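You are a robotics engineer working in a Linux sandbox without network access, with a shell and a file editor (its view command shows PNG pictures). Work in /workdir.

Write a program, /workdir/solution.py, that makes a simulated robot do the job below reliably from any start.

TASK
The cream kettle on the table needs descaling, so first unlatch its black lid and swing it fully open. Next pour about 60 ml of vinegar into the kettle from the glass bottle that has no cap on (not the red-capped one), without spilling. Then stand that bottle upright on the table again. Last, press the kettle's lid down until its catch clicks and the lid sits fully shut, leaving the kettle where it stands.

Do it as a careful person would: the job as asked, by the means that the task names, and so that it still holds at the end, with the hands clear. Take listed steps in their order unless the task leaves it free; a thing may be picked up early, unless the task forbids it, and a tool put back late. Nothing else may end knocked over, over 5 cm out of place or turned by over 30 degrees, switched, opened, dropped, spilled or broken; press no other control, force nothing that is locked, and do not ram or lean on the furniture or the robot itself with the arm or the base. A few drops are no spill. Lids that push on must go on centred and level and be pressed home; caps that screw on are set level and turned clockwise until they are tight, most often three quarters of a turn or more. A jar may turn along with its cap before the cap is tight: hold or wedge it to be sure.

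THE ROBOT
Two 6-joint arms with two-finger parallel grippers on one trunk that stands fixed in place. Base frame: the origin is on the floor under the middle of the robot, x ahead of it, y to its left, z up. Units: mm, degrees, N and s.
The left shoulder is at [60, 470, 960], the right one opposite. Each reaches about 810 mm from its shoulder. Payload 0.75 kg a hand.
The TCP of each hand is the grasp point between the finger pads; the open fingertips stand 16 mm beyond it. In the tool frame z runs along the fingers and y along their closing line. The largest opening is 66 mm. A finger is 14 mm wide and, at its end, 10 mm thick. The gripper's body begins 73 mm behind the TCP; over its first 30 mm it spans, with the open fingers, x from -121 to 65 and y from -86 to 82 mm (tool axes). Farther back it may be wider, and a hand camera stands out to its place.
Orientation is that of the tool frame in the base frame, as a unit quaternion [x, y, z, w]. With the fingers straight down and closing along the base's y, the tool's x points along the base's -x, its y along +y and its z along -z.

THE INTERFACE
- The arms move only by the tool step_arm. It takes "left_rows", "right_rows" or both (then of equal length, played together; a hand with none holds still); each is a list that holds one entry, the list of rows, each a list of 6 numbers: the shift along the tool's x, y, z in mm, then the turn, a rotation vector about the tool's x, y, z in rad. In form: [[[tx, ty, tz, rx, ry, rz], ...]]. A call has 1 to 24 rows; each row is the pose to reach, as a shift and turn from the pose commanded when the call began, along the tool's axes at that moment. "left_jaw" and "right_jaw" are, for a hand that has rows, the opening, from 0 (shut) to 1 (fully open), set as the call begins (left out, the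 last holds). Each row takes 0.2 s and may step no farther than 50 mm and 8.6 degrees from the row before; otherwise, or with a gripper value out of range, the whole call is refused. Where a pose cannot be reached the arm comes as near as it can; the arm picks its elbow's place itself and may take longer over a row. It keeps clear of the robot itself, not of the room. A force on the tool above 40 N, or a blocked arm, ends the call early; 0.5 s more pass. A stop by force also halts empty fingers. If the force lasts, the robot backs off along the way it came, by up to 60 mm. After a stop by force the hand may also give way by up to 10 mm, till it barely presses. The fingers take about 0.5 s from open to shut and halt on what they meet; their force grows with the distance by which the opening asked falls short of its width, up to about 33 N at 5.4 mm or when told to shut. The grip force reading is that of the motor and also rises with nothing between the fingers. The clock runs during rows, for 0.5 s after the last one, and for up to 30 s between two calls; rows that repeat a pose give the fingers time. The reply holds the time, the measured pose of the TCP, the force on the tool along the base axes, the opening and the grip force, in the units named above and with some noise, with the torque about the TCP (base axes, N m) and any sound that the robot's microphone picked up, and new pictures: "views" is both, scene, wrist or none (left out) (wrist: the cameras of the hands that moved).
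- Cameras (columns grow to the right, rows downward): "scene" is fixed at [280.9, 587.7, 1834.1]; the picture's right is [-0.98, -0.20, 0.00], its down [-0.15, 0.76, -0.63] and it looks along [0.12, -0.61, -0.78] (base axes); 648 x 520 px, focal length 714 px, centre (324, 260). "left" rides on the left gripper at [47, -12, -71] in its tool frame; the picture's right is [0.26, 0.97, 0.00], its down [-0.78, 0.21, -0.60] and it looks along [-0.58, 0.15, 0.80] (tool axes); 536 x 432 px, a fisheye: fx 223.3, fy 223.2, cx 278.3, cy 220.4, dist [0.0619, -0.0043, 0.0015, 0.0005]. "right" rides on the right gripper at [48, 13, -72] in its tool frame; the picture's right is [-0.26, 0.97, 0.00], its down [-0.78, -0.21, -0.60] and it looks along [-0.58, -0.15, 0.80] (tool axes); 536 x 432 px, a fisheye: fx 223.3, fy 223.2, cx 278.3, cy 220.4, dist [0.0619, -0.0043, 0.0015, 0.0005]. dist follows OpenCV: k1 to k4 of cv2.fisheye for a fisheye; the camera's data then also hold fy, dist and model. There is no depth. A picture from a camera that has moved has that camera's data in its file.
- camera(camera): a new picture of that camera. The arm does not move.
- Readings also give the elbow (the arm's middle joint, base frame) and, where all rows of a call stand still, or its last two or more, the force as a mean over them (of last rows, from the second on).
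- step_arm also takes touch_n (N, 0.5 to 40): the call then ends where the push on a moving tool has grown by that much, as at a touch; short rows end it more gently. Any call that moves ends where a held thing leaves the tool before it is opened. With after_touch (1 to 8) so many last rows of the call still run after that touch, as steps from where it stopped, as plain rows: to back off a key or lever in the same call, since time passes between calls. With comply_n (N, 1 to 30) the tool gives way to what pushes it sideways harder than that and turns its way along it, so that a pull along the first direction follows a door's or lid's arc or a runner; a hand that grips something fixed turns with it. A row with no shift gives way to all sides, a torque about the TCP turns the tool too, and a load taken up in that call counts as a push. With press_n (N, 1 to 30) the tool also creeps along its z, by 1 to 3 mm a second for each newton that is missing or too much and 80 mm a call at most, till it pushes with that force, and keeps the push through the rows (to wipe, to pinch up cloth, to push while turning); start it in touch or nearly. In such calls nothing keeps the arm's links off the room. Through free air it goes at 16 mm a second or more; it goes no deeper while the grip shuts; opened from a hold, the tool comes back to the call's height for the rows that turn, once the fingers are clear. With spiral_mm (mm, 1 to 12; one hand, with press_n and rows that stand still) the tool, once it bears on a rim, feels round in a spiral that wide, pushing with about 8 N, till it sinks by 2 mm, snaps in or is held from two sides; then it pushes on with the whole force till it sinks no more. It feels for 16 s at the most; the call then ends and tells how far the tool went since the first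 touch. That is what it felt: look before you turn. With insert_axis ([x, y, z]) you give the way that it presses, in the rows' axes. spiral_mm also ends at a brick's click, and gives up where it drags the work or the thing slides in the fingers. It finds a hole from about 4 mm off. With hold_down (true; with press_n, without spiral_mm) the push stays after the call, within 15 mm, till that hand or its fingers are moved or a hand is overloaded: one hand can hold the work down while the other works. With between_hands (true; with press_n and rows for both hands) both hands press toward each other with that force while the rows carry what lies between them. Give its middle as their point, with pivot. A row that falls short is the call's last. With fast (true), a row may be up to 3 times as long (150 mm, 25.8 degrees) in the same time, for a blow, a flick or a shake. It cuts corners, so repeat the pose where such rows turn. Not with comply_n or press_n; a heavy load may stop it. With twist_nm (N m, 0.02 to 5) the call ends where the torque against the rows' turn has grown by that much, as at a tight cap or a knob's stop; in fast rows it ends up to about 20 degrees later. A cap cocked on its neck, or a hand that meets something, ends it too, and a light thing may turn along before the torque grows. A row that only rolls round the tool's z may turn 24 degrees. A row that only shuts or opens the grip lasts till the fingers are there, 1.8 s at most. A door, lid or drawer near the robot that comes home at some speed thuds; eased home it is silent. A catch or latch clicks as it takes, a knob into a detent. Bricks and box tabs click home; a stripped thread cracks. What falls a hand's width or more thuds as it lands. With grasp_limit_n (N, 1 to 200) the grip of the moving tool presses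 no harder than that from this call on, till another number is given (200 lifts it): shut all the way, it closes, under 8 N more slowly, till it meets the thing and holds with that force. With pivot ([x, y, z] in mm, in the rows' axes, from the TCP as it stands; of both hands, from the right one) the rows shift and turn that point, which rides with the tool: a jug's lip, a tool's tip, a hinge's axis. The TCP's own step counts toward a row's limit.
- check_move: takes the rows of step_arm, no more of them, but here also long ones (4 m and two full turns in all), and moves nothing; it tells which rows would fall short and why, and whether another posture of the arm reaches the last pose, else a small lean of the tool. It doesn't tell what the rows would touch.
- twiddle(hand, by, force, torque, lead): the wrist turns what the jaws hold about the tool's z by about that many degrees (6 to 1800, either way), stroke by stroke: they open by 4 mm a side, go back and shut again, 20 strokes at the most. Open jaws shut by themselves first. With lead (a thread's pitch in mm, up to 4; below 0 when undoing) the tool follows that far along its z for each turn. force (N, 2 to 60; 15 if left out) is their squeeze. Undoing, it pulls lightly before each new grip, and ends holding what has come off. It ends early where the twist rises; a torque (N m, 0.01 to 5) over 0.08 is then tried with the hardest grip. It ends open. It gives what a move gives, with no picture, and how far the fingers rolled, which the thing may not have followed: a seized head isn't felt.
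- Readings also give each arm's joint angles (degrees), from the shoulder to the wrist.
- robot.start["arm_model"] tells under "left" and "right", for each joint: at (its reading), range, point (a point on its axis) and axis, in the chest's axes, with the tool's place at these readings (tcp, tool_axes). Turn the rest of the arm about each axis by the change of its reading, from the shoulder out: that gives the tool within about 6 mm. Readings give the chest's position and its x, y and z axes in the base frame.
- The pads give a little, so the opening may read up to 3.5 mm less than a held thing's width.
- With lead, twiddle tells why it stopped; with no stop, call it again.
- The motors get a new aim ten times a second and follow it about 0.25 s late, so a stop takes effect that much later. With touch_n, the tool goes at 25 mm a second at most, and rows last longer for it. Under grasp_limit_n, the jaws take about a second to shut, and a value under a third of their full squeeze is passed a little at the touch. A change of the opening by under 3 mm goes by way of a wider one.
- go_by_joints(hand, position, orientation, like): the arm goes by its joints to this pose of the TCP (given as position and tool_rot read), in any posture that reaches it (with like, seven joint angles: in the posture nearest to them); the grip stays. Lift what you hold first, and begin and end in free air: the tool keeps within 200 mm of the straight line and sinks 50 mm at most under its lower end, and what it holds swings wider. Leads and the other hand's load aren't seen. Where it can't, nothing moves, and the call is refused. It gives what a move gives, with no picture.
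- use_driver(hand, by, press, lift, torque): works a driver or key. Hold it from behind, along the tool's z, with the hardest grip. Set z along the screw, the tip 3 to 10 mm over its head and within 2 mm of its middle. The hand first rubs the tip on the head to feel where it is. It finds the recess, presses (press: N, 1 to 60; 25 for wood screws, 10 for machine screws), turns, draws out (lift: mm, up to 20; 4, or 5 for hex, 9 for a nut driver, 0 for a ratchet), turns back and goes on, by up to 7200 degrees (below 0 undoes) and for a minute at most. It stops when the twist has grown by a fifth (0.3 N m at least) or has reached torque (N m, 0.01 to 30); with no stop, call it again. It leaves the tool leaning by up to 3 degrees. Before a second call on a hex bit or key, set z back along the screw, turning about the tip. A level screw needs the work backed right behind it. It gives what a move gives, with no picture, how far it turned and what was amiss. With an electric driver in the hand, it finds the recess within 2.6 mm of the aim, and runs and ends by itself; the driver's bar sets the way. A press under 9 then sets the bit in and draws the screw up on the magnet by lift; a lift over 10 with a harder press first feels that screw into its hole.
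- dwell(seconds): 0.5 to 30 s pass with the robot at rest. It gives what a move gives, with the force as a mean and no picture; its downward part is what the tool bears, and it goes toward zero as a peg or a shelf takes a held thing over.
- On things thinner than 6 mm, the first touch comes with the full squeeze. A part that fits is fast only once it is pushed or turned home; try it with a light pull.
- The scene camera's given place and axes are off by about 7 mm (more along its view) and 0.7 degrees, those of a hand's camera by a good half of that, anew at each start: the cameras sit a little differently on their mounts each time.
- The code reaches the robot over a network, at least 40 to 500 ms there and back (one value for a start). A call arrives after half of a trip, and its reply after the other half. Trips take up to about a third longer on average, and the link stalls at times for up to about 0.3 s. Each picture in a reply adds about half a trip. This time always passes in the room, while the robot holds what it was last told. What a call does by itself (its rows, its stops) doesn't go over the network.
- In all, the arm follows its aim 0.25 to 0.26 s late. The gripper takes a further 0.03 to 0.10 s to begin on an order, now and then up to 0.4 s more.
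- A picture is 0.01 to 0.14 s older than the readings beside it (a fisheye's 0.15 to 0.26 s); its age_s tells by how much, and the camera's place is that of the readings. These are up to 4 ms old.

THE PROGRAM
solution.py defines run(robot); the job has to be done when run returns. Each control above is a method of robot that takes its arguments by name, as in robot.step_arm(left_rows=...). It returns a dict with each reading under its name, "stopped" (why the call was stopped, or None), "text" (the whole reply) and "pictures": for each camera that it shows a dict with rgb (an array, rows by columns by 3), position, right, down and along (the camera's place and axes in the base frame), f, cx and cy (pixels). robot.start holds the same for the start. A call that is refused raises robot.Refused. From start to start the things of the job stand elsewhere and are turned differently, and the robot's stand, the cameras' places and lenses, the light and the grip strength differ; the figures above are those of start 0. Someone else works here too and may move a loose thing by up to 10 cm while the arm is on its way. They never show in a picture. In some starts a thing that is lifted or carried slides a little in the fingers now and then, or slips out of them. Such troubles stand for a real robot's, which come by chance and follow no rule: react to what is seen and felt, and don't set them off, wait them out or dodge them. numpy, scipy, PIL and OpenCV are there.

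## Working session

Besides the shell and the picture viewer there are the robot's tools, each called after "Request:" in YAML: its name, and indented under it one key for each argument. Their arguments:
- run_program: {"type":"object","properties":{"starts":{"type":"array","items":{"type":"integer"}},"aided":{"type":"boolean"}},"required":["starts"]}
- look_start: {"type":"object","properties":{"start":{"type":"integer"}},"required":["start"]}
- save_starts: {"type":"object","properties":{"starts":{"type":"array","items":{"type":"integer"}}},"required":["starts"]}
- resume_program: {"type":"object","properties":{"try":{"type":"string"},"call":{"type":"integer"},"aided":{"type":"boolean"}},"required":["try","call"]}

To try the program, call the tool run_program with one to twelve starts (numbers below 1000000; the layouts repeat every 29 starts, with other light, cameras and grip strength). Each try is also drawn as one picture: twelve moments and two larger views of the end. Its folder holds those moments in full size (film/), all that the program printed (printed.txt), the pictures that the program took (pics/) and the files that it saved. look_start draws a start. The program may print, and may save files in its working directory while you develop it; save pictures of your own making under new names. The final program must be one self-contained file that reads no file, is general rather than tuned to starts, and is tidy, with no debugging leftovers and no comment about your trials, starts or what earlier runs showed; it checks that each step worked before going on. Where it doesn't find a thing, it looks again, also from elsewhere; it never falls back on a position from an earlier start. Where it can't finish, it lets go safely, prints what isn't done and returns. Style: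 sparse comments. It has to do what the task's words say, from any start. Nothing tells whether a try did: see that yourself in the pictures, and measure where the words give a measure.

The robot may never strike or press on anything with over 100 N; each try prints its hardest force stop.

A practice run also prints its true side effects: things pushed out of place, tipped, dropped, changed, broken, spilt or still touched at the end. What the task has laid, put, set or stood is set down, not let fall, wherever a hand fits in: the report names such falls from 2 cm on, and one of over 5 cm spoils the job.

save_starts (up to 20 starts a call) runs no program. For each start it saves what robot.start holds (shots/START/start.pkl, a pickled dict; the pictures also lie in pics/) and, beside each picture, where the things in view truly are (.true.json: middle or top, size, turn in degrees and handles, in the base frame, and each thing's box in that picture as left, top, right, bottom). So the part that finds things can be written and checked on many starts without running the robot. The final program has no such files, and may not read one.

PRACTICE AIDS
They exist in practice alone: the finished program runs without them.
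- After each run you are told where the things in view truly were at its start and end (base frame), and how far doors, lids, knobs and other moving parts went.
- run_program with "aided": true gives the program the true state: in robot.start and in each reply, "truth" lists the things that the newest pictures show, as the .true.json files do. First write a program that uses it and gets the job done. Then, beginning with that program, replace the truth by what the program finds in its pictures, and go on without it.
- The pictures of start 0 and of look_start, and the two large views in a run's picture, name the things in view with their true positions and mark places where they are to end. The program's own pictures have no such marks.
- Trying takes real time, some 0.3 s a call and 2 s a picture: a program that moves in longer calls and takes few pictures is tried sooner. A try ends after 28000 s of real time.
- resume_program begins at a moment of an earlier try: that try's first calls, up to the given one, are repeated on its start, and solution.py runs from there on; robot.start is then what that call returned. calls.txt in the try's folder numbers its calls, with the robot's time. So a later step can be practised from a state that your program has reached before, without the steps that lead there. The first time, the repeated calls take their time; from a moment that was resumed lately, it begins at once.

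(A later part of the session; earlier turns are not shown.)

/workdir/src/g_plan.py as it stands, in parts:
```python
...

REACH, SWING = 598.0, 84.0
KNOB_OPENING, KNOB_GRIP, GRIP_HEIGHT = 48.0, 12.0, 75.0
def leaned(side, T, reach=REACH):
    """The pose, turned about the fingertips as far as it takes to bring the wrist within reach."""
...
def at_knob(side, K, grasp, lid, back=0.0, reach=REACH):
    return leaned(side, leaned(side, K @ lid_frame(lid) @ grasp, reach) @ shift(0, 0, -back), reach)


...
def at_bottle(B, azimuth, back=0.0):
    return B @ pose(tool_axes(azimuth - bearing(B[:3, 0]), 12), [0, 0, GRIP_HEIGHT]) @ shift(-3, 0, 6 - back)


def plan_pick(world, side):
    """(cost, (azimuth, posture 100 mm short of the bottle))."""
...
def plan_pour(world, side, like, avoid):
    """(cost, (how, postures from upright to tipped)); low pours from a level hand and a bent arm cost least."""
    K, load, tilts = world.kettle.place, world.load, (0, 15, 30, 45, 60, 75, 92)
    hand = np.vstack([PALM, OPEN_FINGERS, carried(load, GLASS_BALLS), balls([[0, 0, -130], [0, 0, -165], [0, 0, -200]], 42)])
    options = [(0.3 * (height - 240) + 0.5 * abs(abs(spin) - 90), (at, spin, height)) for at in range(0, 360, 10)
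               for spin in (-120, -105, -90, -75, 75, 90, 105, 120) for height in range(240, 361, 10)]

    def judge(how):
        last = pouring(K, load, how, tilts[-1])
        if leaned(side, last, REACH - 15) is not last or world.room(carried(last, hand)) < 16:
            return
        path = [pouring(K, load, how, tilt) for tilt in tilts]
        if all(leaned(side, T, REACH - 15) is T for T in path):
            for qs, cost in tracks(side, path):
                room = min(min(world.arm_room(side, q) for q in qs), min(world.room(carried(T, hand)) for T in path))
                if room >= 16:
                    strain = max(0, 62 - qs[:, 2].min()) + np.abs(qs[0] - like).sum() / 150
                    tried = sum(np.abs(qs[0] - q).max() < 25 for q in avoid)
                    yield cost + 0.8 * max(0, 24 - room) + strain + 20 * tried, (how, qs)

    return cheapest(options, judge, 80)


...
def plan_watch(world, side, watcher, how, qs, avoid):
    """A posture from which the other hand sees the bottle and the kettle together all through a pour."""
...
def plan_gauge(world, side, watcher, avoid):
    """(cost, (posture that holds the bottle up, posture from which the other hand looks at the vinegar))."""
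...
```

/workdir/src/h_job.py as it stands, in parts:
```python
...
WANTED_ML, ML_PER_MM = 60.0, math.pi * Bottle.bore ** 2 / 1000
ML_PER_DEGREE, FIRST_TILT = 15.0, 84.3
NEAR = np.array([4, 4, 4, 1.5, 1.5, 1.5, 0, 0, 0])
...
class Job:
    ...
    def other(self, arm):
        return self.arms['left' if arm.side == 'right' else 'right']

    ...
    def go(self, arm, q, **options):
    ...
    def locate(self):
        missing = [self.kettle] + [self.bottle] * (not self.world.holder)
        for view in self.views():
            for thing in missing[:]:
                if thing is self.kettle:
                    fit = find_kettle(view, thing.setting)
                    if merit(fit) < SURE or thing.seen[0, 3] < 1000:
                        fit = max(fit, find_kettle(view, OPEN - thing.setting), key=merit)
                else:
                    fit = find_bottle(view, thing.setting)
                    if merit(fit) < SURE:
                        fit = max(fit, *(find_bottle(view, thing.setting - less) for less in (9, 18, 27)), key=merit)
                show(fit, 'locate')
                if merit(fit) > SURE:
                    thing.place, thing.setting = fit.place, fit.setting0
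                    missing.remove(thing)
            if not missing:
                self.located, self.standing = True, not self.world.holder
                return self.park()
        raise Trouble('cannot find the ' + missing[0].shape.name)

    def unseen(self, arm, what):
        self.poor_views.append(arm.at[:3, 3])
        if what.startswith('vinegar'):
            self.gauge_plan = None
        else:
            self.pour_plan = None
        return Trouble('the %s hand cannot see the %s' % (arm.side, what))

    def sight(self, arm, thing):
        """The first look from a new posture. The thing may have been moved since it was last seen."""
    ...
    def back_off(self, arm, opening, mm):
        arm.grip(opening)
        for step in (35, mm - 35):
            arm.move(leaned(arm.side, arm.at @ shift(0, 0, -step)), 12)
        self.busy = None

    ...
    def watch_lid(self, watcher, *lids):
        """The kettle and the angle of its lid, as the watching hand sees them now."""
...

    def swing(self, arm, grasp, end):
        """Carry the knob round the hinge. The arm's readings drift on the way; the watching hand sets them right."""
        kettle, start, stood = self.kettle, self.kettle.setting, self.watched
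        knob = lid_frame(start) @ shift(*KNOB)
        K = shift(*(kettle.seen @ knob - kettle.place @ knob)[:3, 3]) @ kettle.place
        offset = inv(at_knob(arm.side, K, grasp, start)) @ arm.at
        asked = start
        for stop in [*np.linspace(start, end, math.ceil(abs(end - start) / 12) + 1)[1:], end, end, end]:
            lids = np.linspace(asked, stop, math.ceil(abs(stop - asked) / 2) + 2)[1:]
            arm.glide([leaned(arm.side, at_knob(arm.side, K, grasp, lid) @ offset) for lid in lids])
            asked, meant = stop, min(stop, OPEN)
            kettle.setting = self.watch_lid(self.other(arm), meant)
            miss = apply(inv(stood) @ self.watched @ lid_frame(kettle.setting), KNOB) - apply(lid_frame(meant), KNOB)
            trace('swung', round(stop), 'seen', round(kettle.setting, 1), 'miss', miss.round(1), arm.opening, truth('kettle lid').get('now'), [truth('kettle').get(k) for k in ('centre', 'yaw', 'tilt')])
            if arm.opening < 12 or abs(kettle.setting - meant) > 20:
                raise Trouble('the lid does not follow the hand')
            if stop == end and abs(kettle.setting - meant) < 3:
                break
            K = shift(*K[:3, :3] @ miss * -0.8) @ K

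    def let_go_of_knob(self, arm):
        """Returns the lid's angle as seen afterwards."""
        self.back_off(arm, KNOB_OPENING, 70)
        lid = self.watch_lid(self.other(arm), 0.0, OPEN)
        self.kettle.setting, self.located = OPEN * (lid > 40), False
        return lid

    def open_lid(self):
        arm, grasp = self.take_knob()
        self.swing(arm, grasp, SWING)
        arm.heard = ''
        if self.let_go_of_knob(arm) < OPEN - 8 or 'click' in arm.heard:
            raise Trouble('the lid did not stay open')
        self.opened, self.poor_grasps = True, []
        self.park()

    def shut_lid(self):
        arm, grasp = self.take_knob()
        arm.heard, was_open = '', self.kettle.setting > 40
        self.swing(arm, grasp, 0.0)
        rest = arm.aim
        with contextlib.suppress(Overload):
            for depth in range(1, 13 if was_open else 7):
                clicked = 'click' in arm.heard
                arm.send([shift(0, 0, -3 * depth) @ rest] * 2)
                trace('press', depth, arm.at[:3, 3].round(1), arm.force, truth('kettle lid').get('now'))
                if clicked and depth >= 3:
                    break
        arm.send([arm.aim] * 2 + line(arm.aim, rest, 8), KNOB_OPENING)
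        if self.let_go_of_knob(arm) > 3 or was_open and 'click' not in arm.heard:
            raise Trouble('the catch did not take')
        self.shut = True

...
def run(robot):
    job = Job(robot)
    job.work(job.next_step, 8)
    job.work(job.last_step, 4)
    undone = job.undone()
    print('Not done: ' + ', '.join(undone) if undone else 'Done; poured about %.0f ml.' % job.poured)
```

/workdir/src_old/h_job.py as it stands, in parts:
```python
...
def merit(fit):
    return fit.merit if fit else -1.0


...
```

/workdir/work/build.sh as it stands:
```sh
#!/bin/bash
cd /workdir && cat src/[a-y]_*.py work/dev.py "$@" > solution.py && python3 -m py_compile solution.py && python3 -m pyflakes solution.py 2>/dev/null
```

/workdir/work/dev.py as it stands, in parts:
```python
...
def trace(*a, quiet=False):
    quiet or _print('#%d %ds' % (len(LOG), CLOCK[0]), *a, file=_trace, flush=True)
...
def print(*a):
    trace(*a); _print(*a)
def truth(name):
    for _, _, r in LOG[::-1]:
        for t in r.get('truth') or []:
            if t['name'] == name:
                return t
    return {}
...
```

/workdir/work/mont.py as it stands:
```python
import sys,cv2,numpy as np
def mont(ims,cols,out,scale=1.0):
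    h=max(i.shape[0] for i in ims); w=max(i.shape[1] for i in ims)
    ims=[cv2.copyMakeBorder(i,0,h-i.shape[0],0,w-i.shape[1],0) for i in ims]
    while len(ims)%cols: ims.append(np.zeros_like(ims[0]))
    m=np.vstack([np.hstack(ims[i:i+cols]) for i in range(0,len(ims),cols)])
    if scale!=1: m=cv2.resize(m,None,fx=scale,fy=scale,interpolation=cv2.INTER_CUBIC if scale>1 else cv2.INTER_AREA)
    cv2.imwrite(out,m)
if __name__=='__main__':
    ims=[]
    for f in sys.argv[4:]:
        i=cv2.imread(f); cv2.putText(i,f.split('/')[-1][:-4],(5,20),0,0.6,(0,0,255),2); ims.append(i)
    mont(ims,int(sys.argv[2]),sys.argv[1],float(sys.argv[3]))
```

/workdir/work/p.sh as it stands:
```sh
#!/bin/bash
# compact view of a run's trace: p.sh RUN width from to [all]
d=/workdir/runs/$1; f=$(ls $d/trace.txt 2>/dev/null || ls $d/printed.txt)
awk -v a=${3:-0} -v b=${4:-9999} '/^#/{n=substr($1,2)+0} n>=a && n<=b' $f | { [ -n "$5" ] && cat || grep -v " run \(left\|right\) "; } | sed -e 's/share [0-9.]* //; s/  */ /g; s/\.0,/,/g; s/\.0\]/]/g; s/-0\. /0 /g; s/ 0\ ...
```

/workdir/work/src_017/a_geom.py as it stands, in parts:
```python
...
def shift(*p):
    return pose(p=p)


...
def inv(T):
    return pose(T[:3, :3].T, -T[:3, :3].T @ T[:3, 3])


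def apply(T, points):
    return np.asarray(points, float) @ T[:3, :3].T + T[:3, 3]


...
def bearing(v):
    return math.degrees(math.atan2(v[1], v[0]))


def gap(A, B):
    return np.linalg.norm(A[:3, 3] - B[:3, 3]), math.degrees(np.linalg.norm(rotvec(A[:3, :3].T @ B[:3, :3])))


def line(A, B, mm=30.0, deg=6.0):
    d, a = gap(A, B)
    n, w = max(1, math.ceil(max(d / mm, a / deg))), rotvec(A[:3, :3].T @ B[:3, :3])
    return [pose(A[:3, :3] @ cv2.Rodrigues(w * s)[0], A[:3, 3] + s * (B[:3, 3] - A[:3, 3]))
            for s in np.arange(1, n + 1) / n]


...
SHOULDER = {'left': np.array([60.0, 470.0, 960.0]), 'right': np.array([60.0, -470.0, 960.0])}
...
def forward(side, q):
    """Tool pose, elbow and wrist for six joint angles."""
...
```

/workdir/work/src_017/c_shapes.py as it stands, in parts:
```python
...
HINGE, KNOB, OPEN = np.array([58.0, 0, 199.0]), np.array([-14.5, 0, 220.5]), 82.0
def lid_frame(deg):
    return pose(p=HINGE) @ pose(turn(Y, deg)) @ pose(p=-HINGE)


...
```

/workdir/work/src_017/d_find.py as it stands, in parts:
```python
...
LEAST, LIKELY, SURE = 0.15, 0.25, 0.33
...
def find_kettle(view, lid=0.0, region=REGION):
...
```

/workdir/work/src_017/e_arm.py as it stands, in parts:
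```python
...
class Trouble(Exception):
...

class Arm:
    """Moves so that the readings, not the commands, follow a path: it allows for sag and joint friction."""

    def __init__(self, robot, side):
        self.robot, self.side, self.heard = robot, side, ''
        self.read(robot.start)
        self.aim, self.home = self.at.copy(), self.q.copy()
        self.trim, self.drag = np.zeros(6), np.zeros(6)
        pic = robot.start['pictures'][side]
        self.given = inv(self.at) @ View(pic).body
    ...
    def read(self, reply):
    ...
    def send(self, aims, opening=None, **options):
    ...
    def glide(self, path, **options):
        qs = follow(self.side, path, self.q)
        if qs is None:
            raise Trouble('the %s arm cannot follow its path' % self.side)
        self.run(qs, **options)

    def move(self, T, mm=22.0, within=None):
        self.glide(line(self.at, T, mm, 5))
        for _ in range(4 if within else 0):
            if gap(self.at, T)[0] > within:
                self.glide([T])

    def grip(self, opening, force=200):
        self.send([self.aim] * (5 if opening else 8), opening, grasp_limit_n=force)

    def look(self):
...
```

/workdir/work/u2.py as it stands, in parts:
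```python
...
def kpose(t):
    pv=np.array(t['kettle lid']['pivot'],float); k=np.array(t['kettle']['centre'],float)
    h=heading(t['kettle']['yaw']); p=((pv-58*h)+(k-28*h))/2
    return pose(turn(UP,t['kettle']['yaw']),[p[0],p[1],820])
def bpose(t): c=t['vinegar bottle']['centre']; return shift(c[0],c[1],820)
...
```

```bash
cd /workdir; for s in 4 10 1; do echo == $s; work/p.sh 018_start$s 200 0 9999 | grep -E "swung|STEP|Trouble|HEARD|lid plan|press" | head -70; done
```

```text
== 4
#1 0s STEP locate
#2 0s STEP open_lid
#2 0s lid plan 12.379977429073156 left (300, 20, 180)
#21 76s swung 12 seen 10.1 miss [-2.8 1. -2.5] 23.7 10.7 [[402, 47, 918], 73, 0]
#23 79s swung 24 seen 21.9 miss [-2.3 1.3 -2.7] 23.7 23.1 [[402, 47, 918], 73, 0]
#25 82s swung 36 seen 37.0 miss [4.3 3.3 0.5] 23.7 36.4 [[402, 48, 918], 73, 0]
#27 86s swung 48 seen 47.8 miss [ 7.8 0.5 -0.6] 23.7 46.2 [[404, 49, 919], 73, 1]
#29 90s swung 60 seen 55.5 miss [ 3.1 0.3 -2.2] 23.7 53.9 [[405, 49, 919], 72, 1]
#31 93s swung 72 seen 67.8 miss [ 2.2 2.5 -1.6] 23.7 65.6 [[404, 49, 919], 72, 1]
#33 97s swung 84 seen 78.2 miss [ 4.4 2.4 -1. ] 23.7 76.2 [[404, 52, 918], 69, 0]
#35 99s swung 84 seen 75.9 miss [ 3.1 1.4 -1.2] 23.7 72.3 [[405, 52, 918], 69, 0]
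#37 101s swung 84 seen 73.0 miss [-0.8 2.2 -1.2] 23.0 69.6 [[405, 53, 918], 68, 0]
#39 103s swung 84 seen 72.3 miss [-2.5 2.2 -0.9] 22.9 67.9 [[405, 53, 918], 68, 0]
#40 106s HEARD ['heard: click']
#43 109s Trouble: the lid did not stay open
#43 109s STEP recover
#47 130s STEP locate
#48 130s STEP open_lid
#48 130s lid plan 17.695753143683262 left (210, 70, 0)
#69 197s swung 12 seen 8.0 miss [-2.1 1.5 -5.4] 23.6 8.2 [[404, 53, 918], 68, 0]
#71 201s swung 24 seen 20.5 miss [-1.8 2.6 -2.8] 23.6 20.9 [[403, 53, 918], 67, 0]
#73 204s swung 36 seen 31.5 miss [-3.3 3.9 -2.6] 23.5 31.3 [[402, 52, 918], 66, 1]
#75 209s swung 48 seen 39.6 miss [-3.9 5.9 -3.3] 23.1 36.7 [[402, 54, 919], 66, 2]
#77 213s swung 60 seen 54.5 miss [-5.5 4.7 -0.2] 23.2 53.8 [[402, 52, 918], 66, 0]
#79 216s swung 72 seen 67.7 miss [-5.8 3.9 1.3] 23.2 66.6 [[403, 52, 918], 67, 0]
#81 220s swung 84 seen 79.8 miss [-3.1 3.3 2. ] 23.1 78.2 [[403, 52, 918], 67, 0]
#89 244s STEP locate
#90 244s STEP open_lid
#90 244s lid plan 16.7058216908112 left (310, 25, 180)
#95 292s Trouble: the lid is not as it was left
#95 292s STEP recover
#100 317s STEP locate
#101 317s STEP take_bottle
#117 358s STEP gauge
#122 379s STEP pour
#144 434s STEP gauge
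#151 456s STEP pour
#173 506s STEP gauge
#179 526s STEP pour
#202 579s STEP gauge
#207 601s STEP stand_bottle
#231 650s STEP locate
#232 650s STEP shut_lid
#232 650s lid plan 17.470609187392782 left (210, 70, 0)
#235 691s HEARD ['heard: click']
#250 714s swung 0 seen -1.9 miss [-0.4 0.6 -2.2] 23.5 0.1 [[403, 52, 918], 67, 0]
#251 716s press 1 [ 383.2 15.5 1059.6] [ 17.8 -21.2 10.6] -0.0
#252 717s press 2 [ 383.2 15.6 1059.6] [ 18. -19.2 11.4] -0.0
#253 718s press 3 [ 383.2 15.7 1059.5] [ 17.5 -19.5 12.7] -0.0
#254 719s press 4 [ 383.3 15.7 1059.5] [ 15.6 -18.1 13.6] -0.0
#255 720s press 5 [ 383.3 15.8 1059.5] [ 15.7 -17.4 14.9] -0.0
#256 721s press 6 [ 383.3 16. 1059.4] [ 17.2 -19.9 16. ] -0.0
#261 728s STEP leave
== 10
#1 0s STEP locate
#2 0s STEP open_lid
#2 0s lid plan 15.791236578354466 right (60, 15, 180)
#22 69s swung 12 seen 11.2 miss [-2.9 0.2 -0.7] 23.0 12.1 [[371, 3, 918], -61, 0]
#24 73s swung 24 seen 22.7 miss [-4. -1.4 -1.1] 23.0 23.8 [[371, 3, 918], -61, 0]
#26 78s swung 36 seen 35.9 miss [-1.1 -4.7 1.1] 23.0 35.6 [[371, 3, 918], -61, 0]
#28 81s swung 48 seen 49.2 miss [ 3.5 -1.3 2.6] 23.0 48.1 [[373, 3, 919], -60, 1]
#30 85s swung 60 seen 60.0 miss [4.2 0.3 1.7] 23.0 59.4 [[374, 3, 919], -59, 1]
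#32 90s swung 72 seen 64.9 miss [-2.5 2.3 1.2] 23.2 63.6 [[378, 0, 918], -55, 0]
#34 94s swung 84 seen 76.6 miss [2.9 1.8 1.3] 23.1 75.9 [[378, -2, 918], -55, 0]
#36 96s swung 84 seen 76.4 miss [ 4.6 -0.2 0.8] 23.1 75.1 [[379, -3, 918], -56, 0]
#38 99s swung 84 seen 72.8 miss [ 2.2 -3.7 0.3] 22.7 70.1 [[380, -6, 918], -58, 0]
#40 102s swung 84 seen 71.5 miss [-1.9 -3.1 1.4] 22.1 65.3 [[380, -6, 918], -58, 0]
#41 105s HEARD ['heard: click']
#44 109s Trouble: the lid did not stay open
#44 109s STEP recover
#47 125s STEP locate
#48 125s STEP open_lid
#48 125s lid plan 19.337912118450703 right (140, 70, 180)
#69 201s swung 12 seen 6.7 miss [-2.1 0.4 -6.4] 23.3 7.7 [[380, -6, 918], -58, 0]
#71 206s swung 24 seen 22.7 miss [ 0.1 0.9 -1.4] 23.3 23.8 [[380, -6, 918], -58, 0]
#73 210s swung 36 seen 36.3 miss [1.9 0.4 0.8] 23.3 36.6 [[380, -6, 918], -58, 0]
#75 214s swung 48 seen 48.4 miss [2.4 0.3 0.8] 23.3 48.2 [[380, -6, 918], -58, 0]
#77 219s swung 60 seen 61.0 miss [3.7 0.5 1.1] 23.3 60.5 [[381, -5, 918], -58, 0]
#79 223s swung 72 seen 70.9 miss [-1.2 0.8 1.2] 23.3 69.4 [[381, -4, 919], -57, 0]
#81 227s swung 84 seen 80.0 miss [-0.1 -0.8 0.9] 23.3 77.9 [[381, -7, 918], -58, 0]
#89 254s STEP locate
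#90 254s STEP take_bottle
#112 317s STEP gauge
#117 338s Trouble: the left hand cannot see the vinegar
#117 338s STEP recover
#120 349s STEP locate
#121 349s STEP gauge
#127 393s STEP pour
#151 455s STEP gauge
#157 473s STEP pour
#180 531s STEP gauge
#186 549s STEP stand_bottle
#209 598s STEP locate
#210 598s STEP shut_lid
#210 598s lid plan 15.985922339959801 right (60, 15, 180)
#228 666s swung 70 seen 71.0 miss [ 0.9 -0.5 0.2] 23.1 70.4 [[381, -7, 918], -58, 0]
#230 670s swung 59 seen 57.4 miss [-2.5 -0.6 -0.2] 23.1 56.9 [[381, -7, 918], -58, 0]
#232 675s swung 47 seen 46.1 miss [-1.3 -1.8 -0.9] 23.1 45.8 [[381, -7, 918], -58, 0]
#234 678s swung 35 seen 35.9 miss [ 1.8 -2.2 -0.2] 23.1 34.1 [[383, -8, 918], -57, 1]
#236 682s swung 23 seen 20.8 miss [-1.4 0.2 -3.7] 23.1 22.6 [[384, -6, 919], -58, 2]
#238 687s swung 12 seen 10.3 miss [-1. 0.5 -2.3] 23.1 12.8 [[383, -6, 919], -59, 1]
#240 691s swung 0 seen 1.6 miss [0.9 3.1 1.5] 23.1 4.2 [[383, -6, 919], -59, 1]
#241 694s press 1 [ 354.9 33.4 1050.5] [-4.8 -6.3 2.2] 4.4
#242 695s press 2 [ 355. 33.9 1049.5] [-4. -4.4 5.3] 3.8
#243 696s press 3 [ 354.9 34.5 1048.4] [-3.6 -0.2 5.1] 2.9
#244 697s press 4 [ 354.7 34.6 1046.6] [-2.7 6.5 6.6] 1.6
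#245 698s HEARD ['heard: click']
#245 698s press 5 [ 354.7 34.6 1044.4] [-2.7 4.5 5.9] 0.0
#246 700s press 6 [ 354.7 35.5 1043.9] [-4. -2.1 5.7] -0.0
#251 706s STEP leave
== 1
#1 0s STEP locate
#2 0s STEP open_lid
#2 0s lid plan 9.388021460442204 left (80, 30, 180)
#21 66s swung 12 seen 12.8 miss [0.5 0.1 0.6] 23.2 11.3 [[374, 140, 918], -103, 0]
#23 70s swung 24 seen 21.9 miss [-2.6 -0.4 -2. ] 23.2 20.3 [[374, 141, 918], -103, 0]
#25 74s swung 36 seen 35.6 miss [-1.7 -0.7 0.3] 23.2 33.2 [[374, 141, 918], -103, 0]
#27 78s swung 48 seen 47.5 miss [-1. -0.2 0.6] 23.2 45.0 [[374, 140, 918], -103, 0]
#29 81s swung 60 seen 59.9 miss [0 -0.4 0.8] 23.2 57.5 [[374, 140, 918], -103, 0]
#31 85s swung 72 seen 72.5 miss [ 1.1 -0.7 0.7] 23.4 70.8 [[374, 140, 918], -102, 0]
#33 89s swung 84 seen 84.5 miss [ 5. 0 0.5] 23.2 82.0 [[374, 139, 918], -102, 0]
#34 92s Trouble: the left arm fell short
#34 92s STEP recover
#43 125s STEP locate
#45 146s STEP take_bottle
#61 173s STEP gauge
#66 189s STEP pour
#91 249s STEP gauge
#97 268s STEP pour
#119 323s STEP gauge
#125 342s STEP pour
#147 396s STEP gauge
#153 415s STEP stand_bottle
#176 457s STEP locate
#178 481s STEP shut_lid
#178 481s lid plan 8.890777364606183 left (80, 30, 180)
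#202 542s swung 70 seen 72.6 miss [ 1.1 0.1 -0.3] 23.4 71.8 [[374, 139, 918], -102, 0]
#204 545s swung 59 seen 61.5 miss [1.1 0.6 0.4] 23.4 59.8 [[373, 139, 918], -102, 0]
#206 549s swung 47 seen 50.1 miss [0.9 0.2 1.4] 23.4 48.1 [[373, 139, 918], -102, 0]
#208 553s swung 35 seen 37.9 miss [ 0.1 -0.2 1.4] 23.4 36.3 [[373, 139, 918], -102, 0]
#210 557s swung 23 seen 26.0 miss [-0.5 -0.1 1.5] 23.4 25.3 [[373, 140, 918], -101, 0]
#212 560s swung 12 seen 13.4 miss [1.5 0.1 0.9] 23.4 12.4 [[373, 138, 919], -101, 1]
#214 564s swung 0 seen 1.1 miss [1.2 2.7 0.7] 23.4 0.9 [[374, 138, 919], -101, 1]
#215 566s HEARD ['heard: click']
#215 566s press 1 [ 373.4 175.6 1048.6] [ 4. -5.5 2. ] 0.7
#216 567s press 2 [ 373.3 176. 1048.2] [ 2.7 -5.4 3. ] 0.5
#217 568s press 3 [ 373.4 176.7 1047.5] [ 3.1 -2.7 4.5] 0.0
#222 576s STEP leave
```

```bash
cd /workdir; cp -r src work/src_018; python3 - <<'EOF'
import re
p='src/e_arm.py'; s=open(p).read()
s=s.replace('''    def grip(self, opening, force=200):
        self.send([self.aim] * (5 if opening else 8), opening, grasp_limit_n=force)
''','''    def relax(self):
        """Aim at the middle of the friction's dead band, so that the hand does not spring when it lets go."""
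        self.drag = np.zeros(6)
        with contextlib.suppress(Astray, Overload):
            self.run(self.q[None], learn=0)

    def grip(self, opening, force=200):
        for _ in range(2):
            with contextlib.suppress(Astray):
                return self.send([self.aim] * (5 if opening else 8), opening, grasp_limit_n=force)
''')
open(p,'w').write(s)

p='src/g_plan.py'; s=open(p).read()
s=s.replace("REACH, SWING = 598.0, 84.0","REACH, SWING = 598.0, 86.0")
open(p,'w').write(s)

p='src/h_job.py'; s=open(p).read()
a=s.index("    def swing(self, arm, grasp, end):"); b=s.index("    def open_lid(self):")
s=s[:a]+'''    def swing(self, arm, grasp, end):
        """Carry the knob round the hinge. The readings drift on the way, so each step starts from what is seen."""
        kettle, stood = self.kettle, self.watched
        knob = apply(inv(arm.at) @ kettle.seen @ lid_frame(kettle.setting), KNOB)
        for _ in range(12):
            lid = kettle.setting
            if not 3.5 < lid + (end - 43) * 0.1 < OPEN + 2.8 and abs(end - lid) < 20:
                return
            K = shift(*apply(arm.at, knob) - apply(kettle.place @ lid_frame(lid), KNOB)) @ kettle.place
            offset, steps = inv(at_knob(arm.side, K, grasp, lid)) @ arm.at, math.ceil(abs(end - lid) / 13)
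            dragged = K[:3, :3] @ (apply(inv(stood) @ self.watched, HINGE) - HINGE) * (steps > 1)
            path = [shift(*-0.5 * s * dragged) @ at_knob(arm.side, K, grasp, lid + s * (end - lid) / steps) @ offset
                    for s in np.linspace(0, 1, 7)[1:]]
            arm.glide([leaned(arm.side, T) for T in path], learn=0)
            meant = np.clip(lid + (end - lid) / steps, 0, OPEN)
            kettle.setting = self.watch_lid(self.other(arm), meant)
            trace('swung', round(meant), 'seen', round(kettle.setting, 1), 'dragged', (apply(inv(stood) @ self.watched, HINGE) - HINGE).round(1), arm.opening, truth('kettle lid').get('now'), [truth('kettle').get(k) for k in ('centre', 'yaw', 'tilt')])
            if arm.opening < 12 or abs(kettle.setting - meant) > 20:
                break
        raise Trouble('the lid does not follow the hand')

    def let_go_of_knob(self, arm):
        """Returns the lid's angle as seen afterwards. A finger caught under the knob would drag the kettle along."""
        arm.relax()
        start, stood = arm.at, self.watched
        for opening, aside in ((56, 0), (66, 9), (66, -9)):
            arm.grip(opening)
            trace('let go', (inv(start) @ arm.at)[:3, 3].round(1))
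            for back in (0, 28)[not aside:]:
                arm.move(leaned(arm.side, start @ shift(0, aside, -back)), 8)
            with contextlib.suppress(Unseen):
                self.watch_lid(self.other(arm), 0.0, OPEN)
                if gap(stood, self.watched)[0] < 9:
                    break
            arm.move(start, 8)
            self.watched = stood
        self.back_off(arm, opening, 45)
        lid = self.watch_lid(self.other(arm), 0.0, OPEN)
        self.kettle.setting, self.located = OPEN * (lid > 40), False
        return lid

'''+s[b:]
s=s.replace("            if not 3.5 < lid + (end - 43) * 0.1 < OPEN + 2.8 and abs(end - lid) < 20:\n                return\n","            if lid > OPEN - 1.5 if end > 40 else lid < 3.5:\n                return\n")
s=s.replace('''        arm.grip(opening)
        for step in (35, mm - 35):
            arm.move(leaned(arm.side, arm.at @ shift(0, 0, -step)), 12)
''','''        if arm.opening < opening - 2:
            arm.relax()
            arm.grip(opening)
        for step in (35, mm - 35):
            arm.move(leaned(arm.side, arm.at @ shift(0, 0, -step)), 12)
''')
s=s.replace('''        self.swing(arm, grasp, 0.0)
        rest = arm.aim
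''','''        self.swing(arm, grasp, -1.0)
        rest = arm.aim
''')
s=s.replace('''        arm.send([arm.aim] * 2 + line(arm.aim, rest, 8), KNOB_OPENING)
''','')
s=s.replace("ML_PER_DEGREE, FIRST_TILT = 15.0, 84.3","ML_PER_DEGREE, FIRST_TILT = 15.0, 83.7")
s=s.replace('''                    fit = find_kettle(view, thing.setting)
                    if merit(fit) < SURE or thing.seen[0, 3] < 1000:
                        fit = max(fit, find_kettle(view, OPEN - thing.setting), key=merit)
''','''                    fit, other = find_kettle(view, thing.setting), find_kettle(view, OPEN - thing.setting)
                    if merit(other) > merit(fit) + 0.08:
                        fit = other
''')
s=s.replace('''    def unseen(self, arm, what):
        self.poor_views.append(arm.at[:3, 3])
        if what.startswith('vinegar'):
            self.gauge_plan = None
        else:
            self.pour_plan = None
        return Trouble('the %s hand cannot see the %s' % (arm.side, what))
''','''    def unseen(self, arm, what):
        """Note the place as a poor one to look from, and drop the plan that led there."""
        self.poor_views.append(arm.at[:3, 3])
        if self.gauged:
            self.pour_plan = None
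        else:
            self.gauge_plan = None
        return Unseen('the %s hand cannot see the %s' % (arm.side, what))
''')
open(p,'w').write(s)
p='src/e_arm.py'; s=open(p).read()
s=s.replace('''class Arm:
''','''class Unseen(Trouble):
    pass


class Arm:
''')
open(p,'w').write(s)
EOF
cat work/t_plan2.py; cat work/t_lidw.py; nproc
```

```text
from u2 import *
home=np.array([0,-19.2,90.9,0,108.9,0.])
class R:
    def __init__(s,st): s.start=st
for i in (range(29) if len(sys.argv)<2 else map(int,sys.argv[1:])):
    s,t=start(i); J=Job(R(s)); W=J.world; W.kettle.place=kpose(t); W.bottle.place=bpose(t); t0=time.time()
    W.kettle.setting=82; c=plan_pick(W,'right'); az,q=c[1]
    o=plan_overlook(W,'right',az,q,W.whole_arm('left',home),[]); 
    r0=[len(timed(route(W,'right',a,b,W.whole_arm('left',home)))) for a,b in ((home,o[1]),(o[1],q))]
    load=inv(at_bottle(np.eye(4),az)); W.holder,W.load='right',load
    g=plan_gauge(W,'right','left',[]); t1=time.time(); gr,gl=g[1]
    how,qs=plan_pour(W,'right',gr)[1]; wc,w=plan_watch(W,'right','left',how,qs,[]); t2=time.time(); out=[]
    for side,a,b,o in (('left',home,gl,gr),('left',gl,w,gr),('right',gr,qs[0],w),('right',qs[0],gr,w),('left',w,gl,gr),('left',gl,home,gr),('left',w,home,qs[0])):
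        try: out.append(len(timed(route(W,side,a,b,W.whole_arm('left' if side=='right' else 'right',o)))))
        except Trouble: out.append(None)
    print(i,round(c[0]),r0,round(g[0]),gr.round(),gl.round(),how,qs[0].round(),round(wc),out,'t',round(t1-t0),round(t2-t1),round(time.time()-t2),flush=True)
from u2 import *
home=np.array([0,-19.2,90.9,0,108.9,0.])
class R:
    def __init__(s,st): s.start=st
s,t=start(0); J=Job(R(s)); W=J.world
for i in (range(29) if len(sys.argv)<2 else map(int,sys.argv[1:])):
    s,t=start(i); W.kettle.place=kpose(t); W.bottle.place=bpose(t); t0=time.time(); line_=[]
    for lid in (0,82):
        W.kettle.setting=lid; c,(side,how,qs)=plan_lid(W,lid,[]); o='left' if side=='right' else 'right'
        w=plan_lid_watch(W,side,o,qs,[]); out=[]
        if w:
            eye=apply(inv(W.kettle.place)@forward(o,w[1])[0],W.lenses[o].mount[:3,3])
            for sd,a,b,oq in ((o,home,w[1],home),(side,home,qs[0],w[1]),(side,qs[-1],home,w[1]),(o,w[1],home,qs[-1])):
                try: out.append(len(timed(route(W,sd,a,b,W.whole_arm('left' if sd=='right' else 'right',oq)))))
                except Trouble: out.append(None)
        line_.append('%s %s c%.0f dq4 %.0f | w %s %s'%(side[0],how,c,np.ptp(qs[:,3]),w and (round(w[0]),round(bearing(eye)),round(eye[2])),out))
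    print(i,'yaw',round(t['kettle']['yaw']),' || '.join(line_),'t%.0f'%(time.time()-t0),flush=True)
2
```

```bash
cd /workdir; work/build.sh; sed -i "s/plan_pour(W,'right',gr)\[1\]/plan_pour(W,'right',gr,[])[1]/" work/t_plan2.py; cat > work/t_pw.py <<'EOF'
from u2 import *
home=np.array([0,-19.2,90.9,0,108.9,0.])
class R:
    def __init__(s,st): s.start=st
s,t=start(0); J=Job(R(s)); W=J.world
for i in (range(29) if len(sys.argv)<2 else map(int,sys.argv[1:])):
    s,t=start(i); W.kettle.place=kpose(t); W.bottle.place=bpose(t); t0=time.time(); W.holder=None
    W.kettle.setting=82; c=plan_pick(W,'right'); az,q=c[1]
    load=inv(at_bottle(np.eye(4),az)); W.holder,W.load='right',load
    gr=plan_gauge(W,'right','left',[])[1][0]; avoid=[]; out=[]
    for k in range(3):
        c,(how,qs)=plan_pour(W,'right',gr,avoid); w=plan_watch(W,'right','left',how,qs,[]); avoid.append(qs[0])
        eye=apply(inv(W.kettle.place)@forward('left',w[1])[0],W.lenses['left'].mount[:3,3])
        out.append('%s c%.0f w%.0f (az%d z%d)'%(how,c,w[0],(bearing(eye)-how[0]+180)%360-180,eye[2]))
    print(i,' | '.join(out),'t%.0f'%(time.time()-t0),flush=True)
EOF
cd work; head -30 u2.py; (python3 t_pw.py $(seq 0 14) > o1.txt &  python3 t_pw.py $(seq 15 28) > o2.txt; wait); cat o1.txt o2.txt
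```

```text
import json,pickle,sys,glob,time,os
sys.path.insert(0,'/workdir/work')
from mont import mont
for _f in sorted(glob.glob('/workdir/src/[a-y]_*.py')): exec(compile(open(_f).read(),_f,'exec'))
np.set_printoptions(suppress=True, linewidth=200)
def start(i):
    s=pickle.load(open(f'/workdir/shots/{i}/start.pkl','rb')); t={}
    for c in ['left','right','scene']:
        for th in json.load(open(f'/workdir/shots/{i}/pics/000_{c}.true.json'))['things']: t[th['name']]=th
    return s,t
def tool(r,c): return pose(Rotation.from_quat(r[c+'_tool_rot']).as_matrix(),r[c+'_position'])
def gam(im,g=0.55): return (255*(np.clip(im,0,255)/255.)**g).astype(np.uint8)
def kpose(t):
    pv=np.array(t['kettle lid']['pivot'],float); k=np.array(t['kettle']['centre'],float)
    h=heading(t['kettle']['yaw']); p=((pv-58*h)+(k-28*h))/2
    return pose(turn(UP,t['kettle']['yaw']),[p[0],p[1],820])
def bpose(t): c=t['vinegar bottle']['centre']; return shift(c[0],c[1],820)
COL=[(0,0,255),(0,200,0),(255,0,255),(255,128,0)]
def overlay(fit,size=480,g=0.75,text='',crop=True,pad=12):
    v=fit.view; E=moved(fit.in_camera(fit.x),fit.outline()); uv,n=v.project(E); ok=v.shows(uv)
    im=gam(v.rgb[:,:,::-1],g); lo=np.array([0,0]); uv,n,E=uv[ok],n[ok],E[ok]
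    if crop and len(uv):
        lo=np.maximum(uv.min(0)-pad,0).astype(int); hi=np.minimum(uv.max(0)+pad,im.shape[1::-1]).astype(int); im=im[lo[1]:hi[1],lo[0]:hi[0]]
    sc=size/max(im.shape[:2]); im=cv2.resize(im,None,fx=sc,fy=sc,interpolation=cv2.INTER_CUBIC)
    for p,m,k in zip((uv-lo+.5)*sc-.5,n,E[:,KIND]):
        t=np.array([-m[1],m[0]])*2.2
        cv2.line(im,tuple(((p-t)*16).astype(int)),tuple(((p+t)*16).astype(int)),COL[int(k)],1,cv2.LINE_AA,4)
    cv2.putText(im,text,(4,16),0,0.5,(0,0,255),1,cv2.LINE_AA)
    return im
def trace(*a,quiet=False): quiet or print('   ',*a)
0 (20, 90, 350) c41 w16 (az142 z485) | (10, 90, 340) c42 w20 (az-106 z480) | (250, -90, 350) c42 w6 (az-62 z485) t21
1 (280, -90, 350) c40 w6 (az-85 z485) | (270, -90, 350) c50 w4 (az-75 z485) | (60, 105, 340) c55 w7 (az103 z480) t22
2 (250, 90, 260) c11 w14 (az99 z440) | (250, 90, 260) c13 w14 (az99 z440) | (220, 105, 240) c14 w21 (az-95 z462) t28
3 (170, 90, 240) c9 w13 (az-93 z430) | (170, 90, 240) c10 w13 (az-93 z430) | (190, 90, 260) c18 w9 (az110 z440) t14
4 (100, -90, 240) c9 w5 (az-53 z430) | (270, 90, 240) c9 w11 (az79 z430) | (180, 90, 240) c9 w19 (az-103 z430) t28
5 (70, 90, 350) c36 w8 (az112 z485) | (290, -105, 340) c41 w5 (az-61 z480) | (80, 90, 350) c42 w7 (az118 z485) t28
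6 (20, 90, 350) c36 w21 (az-113 z485) | (280, -90, 350) c37 w4 (az-71 z485) | (270, -105, 340) c42 w4 (az-78 z480) t26
7 (20, 90, 350) c36 w14 (az-95 z485) | (290, -90, 350) c37 w5 (az-65 z485) | (290, -90, 350) c38 w5 (az-65 z485) t23
8 (20, 90, 350) c35 w9 (az123 z485) | (0, 90, 340) c36 w14 (az-96 z480) | (270, -90, 350) c37 w5 (az-68 z485) t24
9 (100, -90, 240) c9 w7 (az-49 z430) | (180, 90, 240) c10 w12 (az-97 z430) | (100, -90, 240) c11 w7 (az-49 z430) t19
10 (190, -90, 240) c10 w6 (az-58 z430) | (190, -90, 240) c30 w6 (az-58 z430) | (180, -90, 290) c34 w6 (az-50 z455) t20
11 (170, 90, 250) c31 w18 (az-110 z467) | (170, 105, 260) c32 w12 (az133 z440) | (30, -90, 340) c35 w5 (az-75 z480) t17
12 (20, 90, 350) c36 w14 (az-119 z485) | (270, -90, 350) c37 w5 (az-82 z485) | (290, -90, 350) c38 w5 (az-74 z485) t14
13 (10, 90, 350) c36 w21 (az-127 z485) | (270, -90, 350) c37 w5 (az-70 z485) | (290, -90, 350) c38 w5 (az-76 z485) t17
14 (100, -90, 240) c9 w10 (az-78 z430) | (190, 90, 260) c10 w19 (az-78 z472) | (100, -90, 240) c11 w10 (az-78 z430) t14
15 (0, 90, 340) c35 w15 (az-125 z480) | (240, -90, 350) c38 w6 (az-63 z485) | (10, 90, 360) c41 w16 (az141 z490) t21
16 (270, -90, 350) c36 w5 (az-77 z485) | (10, 90, 350) c36 w9 (az123 z485) | (270, -90, 350) c37 w5 (az-77 z485) t22
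17 (240, 90, 280) c16 w18 (az-100 z482) | (110, -90, 260) c17 w5 (az-62 z440) | (120, -90, 280) c18 w3 (az-71 z450) t25
18 (190, -90, 240) c8 w2 (az-71 z430) | (270, 90, 240) c9 w16 (az-76 z430) | (190, -90, 240) c10 w2 (az-71 z430) t14
19 (100, -90, 240) c9 w10 (az-71 z430) | (190, 90, 260) c10 w17 (az-72 z440) | (100, -90, 240) c11 w10 (az-71 z430) t20
20 (170, 90, 240) c18 w8 (az129 z430) | (170, 90, 240) c19 w8 (az129 z430) | (170, 90, 270) c25 w9 (az111 z445) t15
21 (270, 90, 240) c9 w9 (az75 z430) | (180, 90, 240) c10 w14 (az-92 z462) | (110, -90, 260) c11 w5 (az-55 z440) t23
22 (10, 90, 350) c35 w17 (az131 z485) | (250, -90, 350) c37 w5 (az-65 z485) | (340, 90, 340) c37 w12 (az-96 z480) t25
23 (70, 90, 350) c35 w9 (az123 z485) | (80, 90, 350) c39 w8 (az111 z485) | (300, -90, 360) c47 w5 (az-62 z490) t23
24 (190, -105, 250) c28 w4 (az-76 z435) | (190, -90, 280) c33 w4 (az-76 z450) | (330, 90, 340) c36 w8 (az113 z480) t19
25 (190, -90, 240) c8 w3 (az-71 z462) | (270, 90, 240) c9 w14 (az-121 z430) | (170, -90, 260) c9 w3 (az-79 z440) t16
26 (190, -90, 250) c27 w5 (az-74 z435) | (190, -90, 250) c30 w5 (az-74 z435) | (320, 90, 340) c34 w20 (az-99 z480) t13
27 (190, -90, 240) c8 w3 (az-72 z430) | (190, -90, 240) c11 w3 (az-72 z430) | (270, 90, 240) c22 w16 (az-77 z430) t11
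28 (100, -90, 240) c9 w10 (az-73 z430) | (170, 90, 240) c9 w19 (az-98 z430) | (190, 90, 260) c10 w15 (az-88 z472) t24
```

```bash
cd /workdir; for d in runs/01[5-8]_start*; do f=$d/trace.txt; [ -f $f ] || f=$d/printed.txt; echo "$(basename $d) $(grep -h 'pour plan' $f | sed 's/.*pour plan//; s/  */ /g; s/\([0-9]\.[0-9]\)[0-9]*/\1/g' | tr '\n' ';') $(grep -h -E 'GAUGED|POURING' $f | sed -e 's/.*GAUGED \([0-9.]*\) mm, \([-0-9.]*\) ml.*/[\2]/; s/.*POURING [0-9.]* read \([0-9.]*\) true ([0-9]*, [0-9.]*, \([0-9.]*\),.*/\1(\2)/; s/.*POURING \([0-9.]*\) .*true ([0-9]*, [0-9.]*, \([0-9.]*\),.*/\1(\2)/' | tr '\n' ' ')"; done
```

```text
015_start1  (280, -90, 350) [ 70. 25. 60. 53. 24. -54.] 3.8; [0.0] 83.84(83.5) [6.0] 86.81(86.5) [38.9] 87.9(87.5) [56.5] 
015_start10  (280, -90, 350) [ 41. 7. 85. 76. 88. -90.] 1.3; [0.0] 83.76(85.5) [23.4] 85.9(87.5) [54.7] 85.66(87.5) [52.9] 86.45(90.0) [92.5] 
015_start4  (270, 90, 240) [ 35. 16. 100. -56. -28. 49.] 1.3; (270, 90, 240) [ 37. 17. 98. -48. -23. 43.] 1.3; [0.0] 83.95(83.55) [6.5] 86.15(85.55) [38.8] 87.86(89.35) [92.9] 
015_start5  (290, -105, 340) [ 80. 23. 67. -63. 21. 64.] 3.7; [0.0] 83.99(84.5) [9.3] 86.34(90.5) [103.3] 
016_start5  
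017_start1  (270, -90, 350) [ 72. 30. 53. 36. 22. -37.] 4.5; [0.0] 83.7(85.5) [18.2] 85.54(86.5) [42.0] 87.09(88.5) [70.2] 
017_start10  (180, -90, 260) [ 84. 40. 51. 102. -53. -96.] 6.3; [0.0] 
017_start11  (30, -90, 340) [ 51. 17. 75. 69. 26. -71.] 4.3; [0.0] 83.86(83.25) [0.7] 86.1(85.5) [23.1] 88.5(87.5) [62.7] 
017_start4  
017_start5  (50, 105, 340) [ 59. 7. 90. -81. 28. 84.] 9.3; [0.0] 83.16(81.5) [0.6] 86.39(84.55) [17.9] 88.29(86.2) [41.7] 88.76(86.5) [43.4] 90.37(88.5) [65.6] 
017_start6  (280, -90, 340) [ 65. 15. 80. 77. 23. -79.] 3.6; [0.0] 83.38(85.5) [22.5] 85.52(87.5) [55.3] 
017_start7  (30, 105, 340) [ 56. 4. 92. -83. 40. 89.] 8.3; [0.0] 83.22(81.5) [-1.4] 86.55(84.5) [10.2] 88.88(86.5) [45.4] 89.69(87.5) [57.8] 
017_start8  (240, -120, 310) [ 82. 22. 70. -81. 44. 85.] 4.9; [0.0] 83.55(85.85) [39.9] 84.89(87.15) [48.0] 85.84(90.0) 
018_start1  (280, -90, 350) [ 73. 26. 59. 41. 23. -43.] 4.8; [0.0] 84.39(84.5) [10.9] 87.35(87.5) [53.3] 87.69(87.5) [56.9] 
018_start10  (190, -90, 240) [ 84. 32. 69. 95. -42. -85.] 5.2; [0.0] 84.12(85.5) [31.7] 85.92(87.5) [58.1] 
018_start4  (180, 90, 240) [ 78. 17. 94. -74. 96. 113.] 18.3; [0.0] 84.25(80.2) [1.6] 87.84(83.5) [4.1] 91.46(87.15) [60.5] 
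018_start8  
```

```bash
cd /workdir; python3 - <<'EOF'
p='src/g_plan.py'; s=open(p).read()
s=s.replace('''    """(cost, (how, postures from upright to tipped)); low pours from a level hand and a bent arm cost least."""
''','''    """(cost, (how, postures from upright to tipped)). Low pours cost least, from a bent arm and a level hand
    that does not hide the bottle from the other hand."""
''')
s=s.replace('''    options = [(0.3 * (height - 240) + 0.5 * abs(abs(spin) - 90), (at, spin, height)) for at in range(0, 360, 10)
               for spin in (-120, -105, -90, -75, 75, 90, 105, 120) for height in range(240, 361, 10)]
''','''    options = [(0.3 * (height - 240) + 0.5 * abs(abs(spin) - 90) + 8 * (spin * SHOULDER[side][1] < 0), (at, spin, height))
               for at in range(0, 360, 10) for spin in (-120, -105, -90, -75, 75, 90, 105, 120)
               for height in range(240, 361, 10)]
''')
open(p,'w').write(s)
EOF
work/build.sh
```

```text
(no output)
```

Request:
run_program:
  starts: [8,12,13,14]
  aided: true

```text
start 8: the program ran to its end; ended at 681 s after 260 calls; force stops 0; side effects: none; picture: runs/021_start8/film.png
truly, at the start (base frame, mm): kettle lid middle [425.0, 63.0, 1019.0], turned to -0.0 degrees (shut 0.0, open 82.0); vinegar bottle middle [469.0, -165.0, 911.0], turned 117.0 degrees; kettle middle [429.0, 35.0, 918.0], turned -82.0 degrees; work table top [680.0, 100.0, 820.0], turned -90.0 degrees; lid middle [400.0, -400.0, 828.0], turned -90.0 degrees
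truly, at the end (base frame, mm): kettle lid middle [425.0, 63.0, 1019.0], turned to -0.0 degrees (shut 0.0, open 82.0); vinegar bottle middle [466.0, -168.0, 911.0], turned 114.0 degrees; kettle middle [428.0, 35.0, 918.0], turned -82.0 degrees; work table top [680.0, 100.0, 820.0], turned -90.0 degrees; lid middle [400.0, -400.0, 828.0], turned -90.0 degrees
truly, parts that move: kettle lid turns from 0 (shut) to 82 (open) degrees: -0 at the start, -0 to 82 on the way, -0 at the end; kettle switch turns from 0 (shut) to 14 (open) degrees: -0 at the start, -0 to -0 on the way, 0 at the end; right table drawer slides from 0 (shut) to 320 (open) mm: 0 at the start, 0 to 0 on the way, 0 at the end
Done; poured about 54 ml.

start 12: the program ran to its end; ended at 662 s after 224 calls; force stops 0; side effects: none; picture: runs/021_start12/film.png
truly, at the start (base frame, mm): kettle lid middle [412.0, 117.0, 1019.0], turned to -0.0 degrees (shut 0.0, open 82.0); vinegar bottle middle [443.0, -183.0, 911.0], turned 35.0 degrees; kettle middle [409.0, 89.0, 918.0], turned -96.0 degrees; work table top [680.0, 200.0, 820.0], turned -90.0 degrees; lid middle [400.0, -300.0, 828.0], turned -90.0 degrees
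truly, at the end (base frame, mm): kettle lid middle [412.0, 117.0, 1019.0], turned to -0.0 degrees (shut 0.0, open 82.0); vinegar bottle middle [446.0, -181.0, 911.0], turned 23.0 degrees; kettle middle [409.0, 89.0, 918.0], turned -95.0 degrees; work table top [680.0, 200.0, 820.0], turned -90.0 degrees; lid middle [400.0, -300.0, 828.0], turned -90.0 degrees
truly, parts that move: kettle lid turns from 0 (shut) to 82 (open) degrees: -0 at the start, -0 to 82 on the way, -0 at the end; right table drawer slides from 0 (shut) to 320 (open) mm: 0 at the start, 0 to 0 on the way, 0 at the end; kettle switch turns from 0 (shut) to 14 (open) degrees: -0 at the start, -0 to -0 on the way, 0 at the end
Done; poured about 61 ml.

start 13: the program ran to its end; ended at 622 s after 205 calls; force stops 0; side effects: none; picture: runs/021_start13/film.png
truly, at the start (base frame, mm): kettle lid middle [416.0, 104.0, 1019.0], turned to -0.0 degrees (shut 0.0, open 82.0); vinegar bottle middle [441.0, -220.0, 911.0], turned 166.0 degrees; kettle middle [414.0, 76.0, 918.0], turned -94.0 degrees; lid middle [450.0, -300.0, 828.0], turned -90.0 degrees
truly, at the end (base frame, mm): kettle lid middle [416.0, 104.0, 1019.0], turned to -0.0 degrees (shut 0.0, open 82.0); vinegar bottle middle [443.0, -218.0, 911.0], turned 173.0 degrees; kettle middle [414.0, 76.0, 918.0], turned -94.0 degrees; work table top [730.0, 200.0, 820.0], turned -90.0 degrees; lid middle [450.0, -300.0, 828.0], turned -90.0 degrees
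truly, parts that move: kettle lid turns from 0 (shut) to 82 (open) degrees: -0 at the start, -0 to 82 on the way, -0 at the end; right table drawer slides from 0 (shut) to 320 (open) mm: 0 at the start, 0 to 0 on the way, 0 at the end; kettle switch turns from 0 (shut) to 14 (open) degrees: -0 at the start, -0 to -0 on the way, 0 at the end
Done; poured about 55 ml.

start 14: the program ran to its end; ended at 1052 s after 411 calls; force stops 0; side effects: none; picture: runs/021_start14/film.png
truly, at the start (base frame, mm): kettle lid middle [427.0, 118.0, 1019.0], turned to -0.0 degrees (shut 0.0, open 82.0); vinegar bottle middle [387.0, -215.0, 911.0], turned 174.0 degrees; kettle middle [430.0, 146.0, 918.0], turned 84.0 degrees; work table top [680.0, 100.0, 820.0], turned -90.0 degrees; lid middle [400.0, -400.0, 828.0], turned -90.0 degrees
truly, at the end (base frame, mm): kettle lid middle [432.0, 168.0, 1076.0], turned to 81.8 degrees (shut 0.0, open 82.0); vinegar bottle middle [387.0, -204.0, 911.0], turned 172.0 degrees; kettle middle [431.0, 146.0, 918.0], turned 85.0 degrees; work table top [680.0, 100.0, 820.0], turned -90.0 degrees; lid middle [400.0, -400.0, 828.0], turned -90.0 degrees
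truly, parts that move: kettle lid turns from 0 (shut) to 82 (open) degrees: -0 at the start, -0 to 82 on the way, 81.8 at the end; kettle switch turns from 0 (shut) to 14 (open) degrees: -0 at the start, -0 to -0 on the way, 0 at the end; left table drawer slides from 0 (shut) to 320 (open) mm: 0 at the start, 0 to 0 on the way, 0 at the end; right table drawer slides from 0 (shut) to 320 (open) mm: 0 at the start, 0 to 0 on the way, 0 at the end
Trouble: the left hand cannot see the vinegar
Trouble: the left hand cannot see the vinegar
Trouble: the left hand cannot see the vinegar for sure
Trouble: stopped in row 2 (right hand): the arm was blocked (hand on something outside); the commanded pose is now the measured one
Trouble: the right arm fell short
Not done: pouring (3 ml measured), shutting the lid
```

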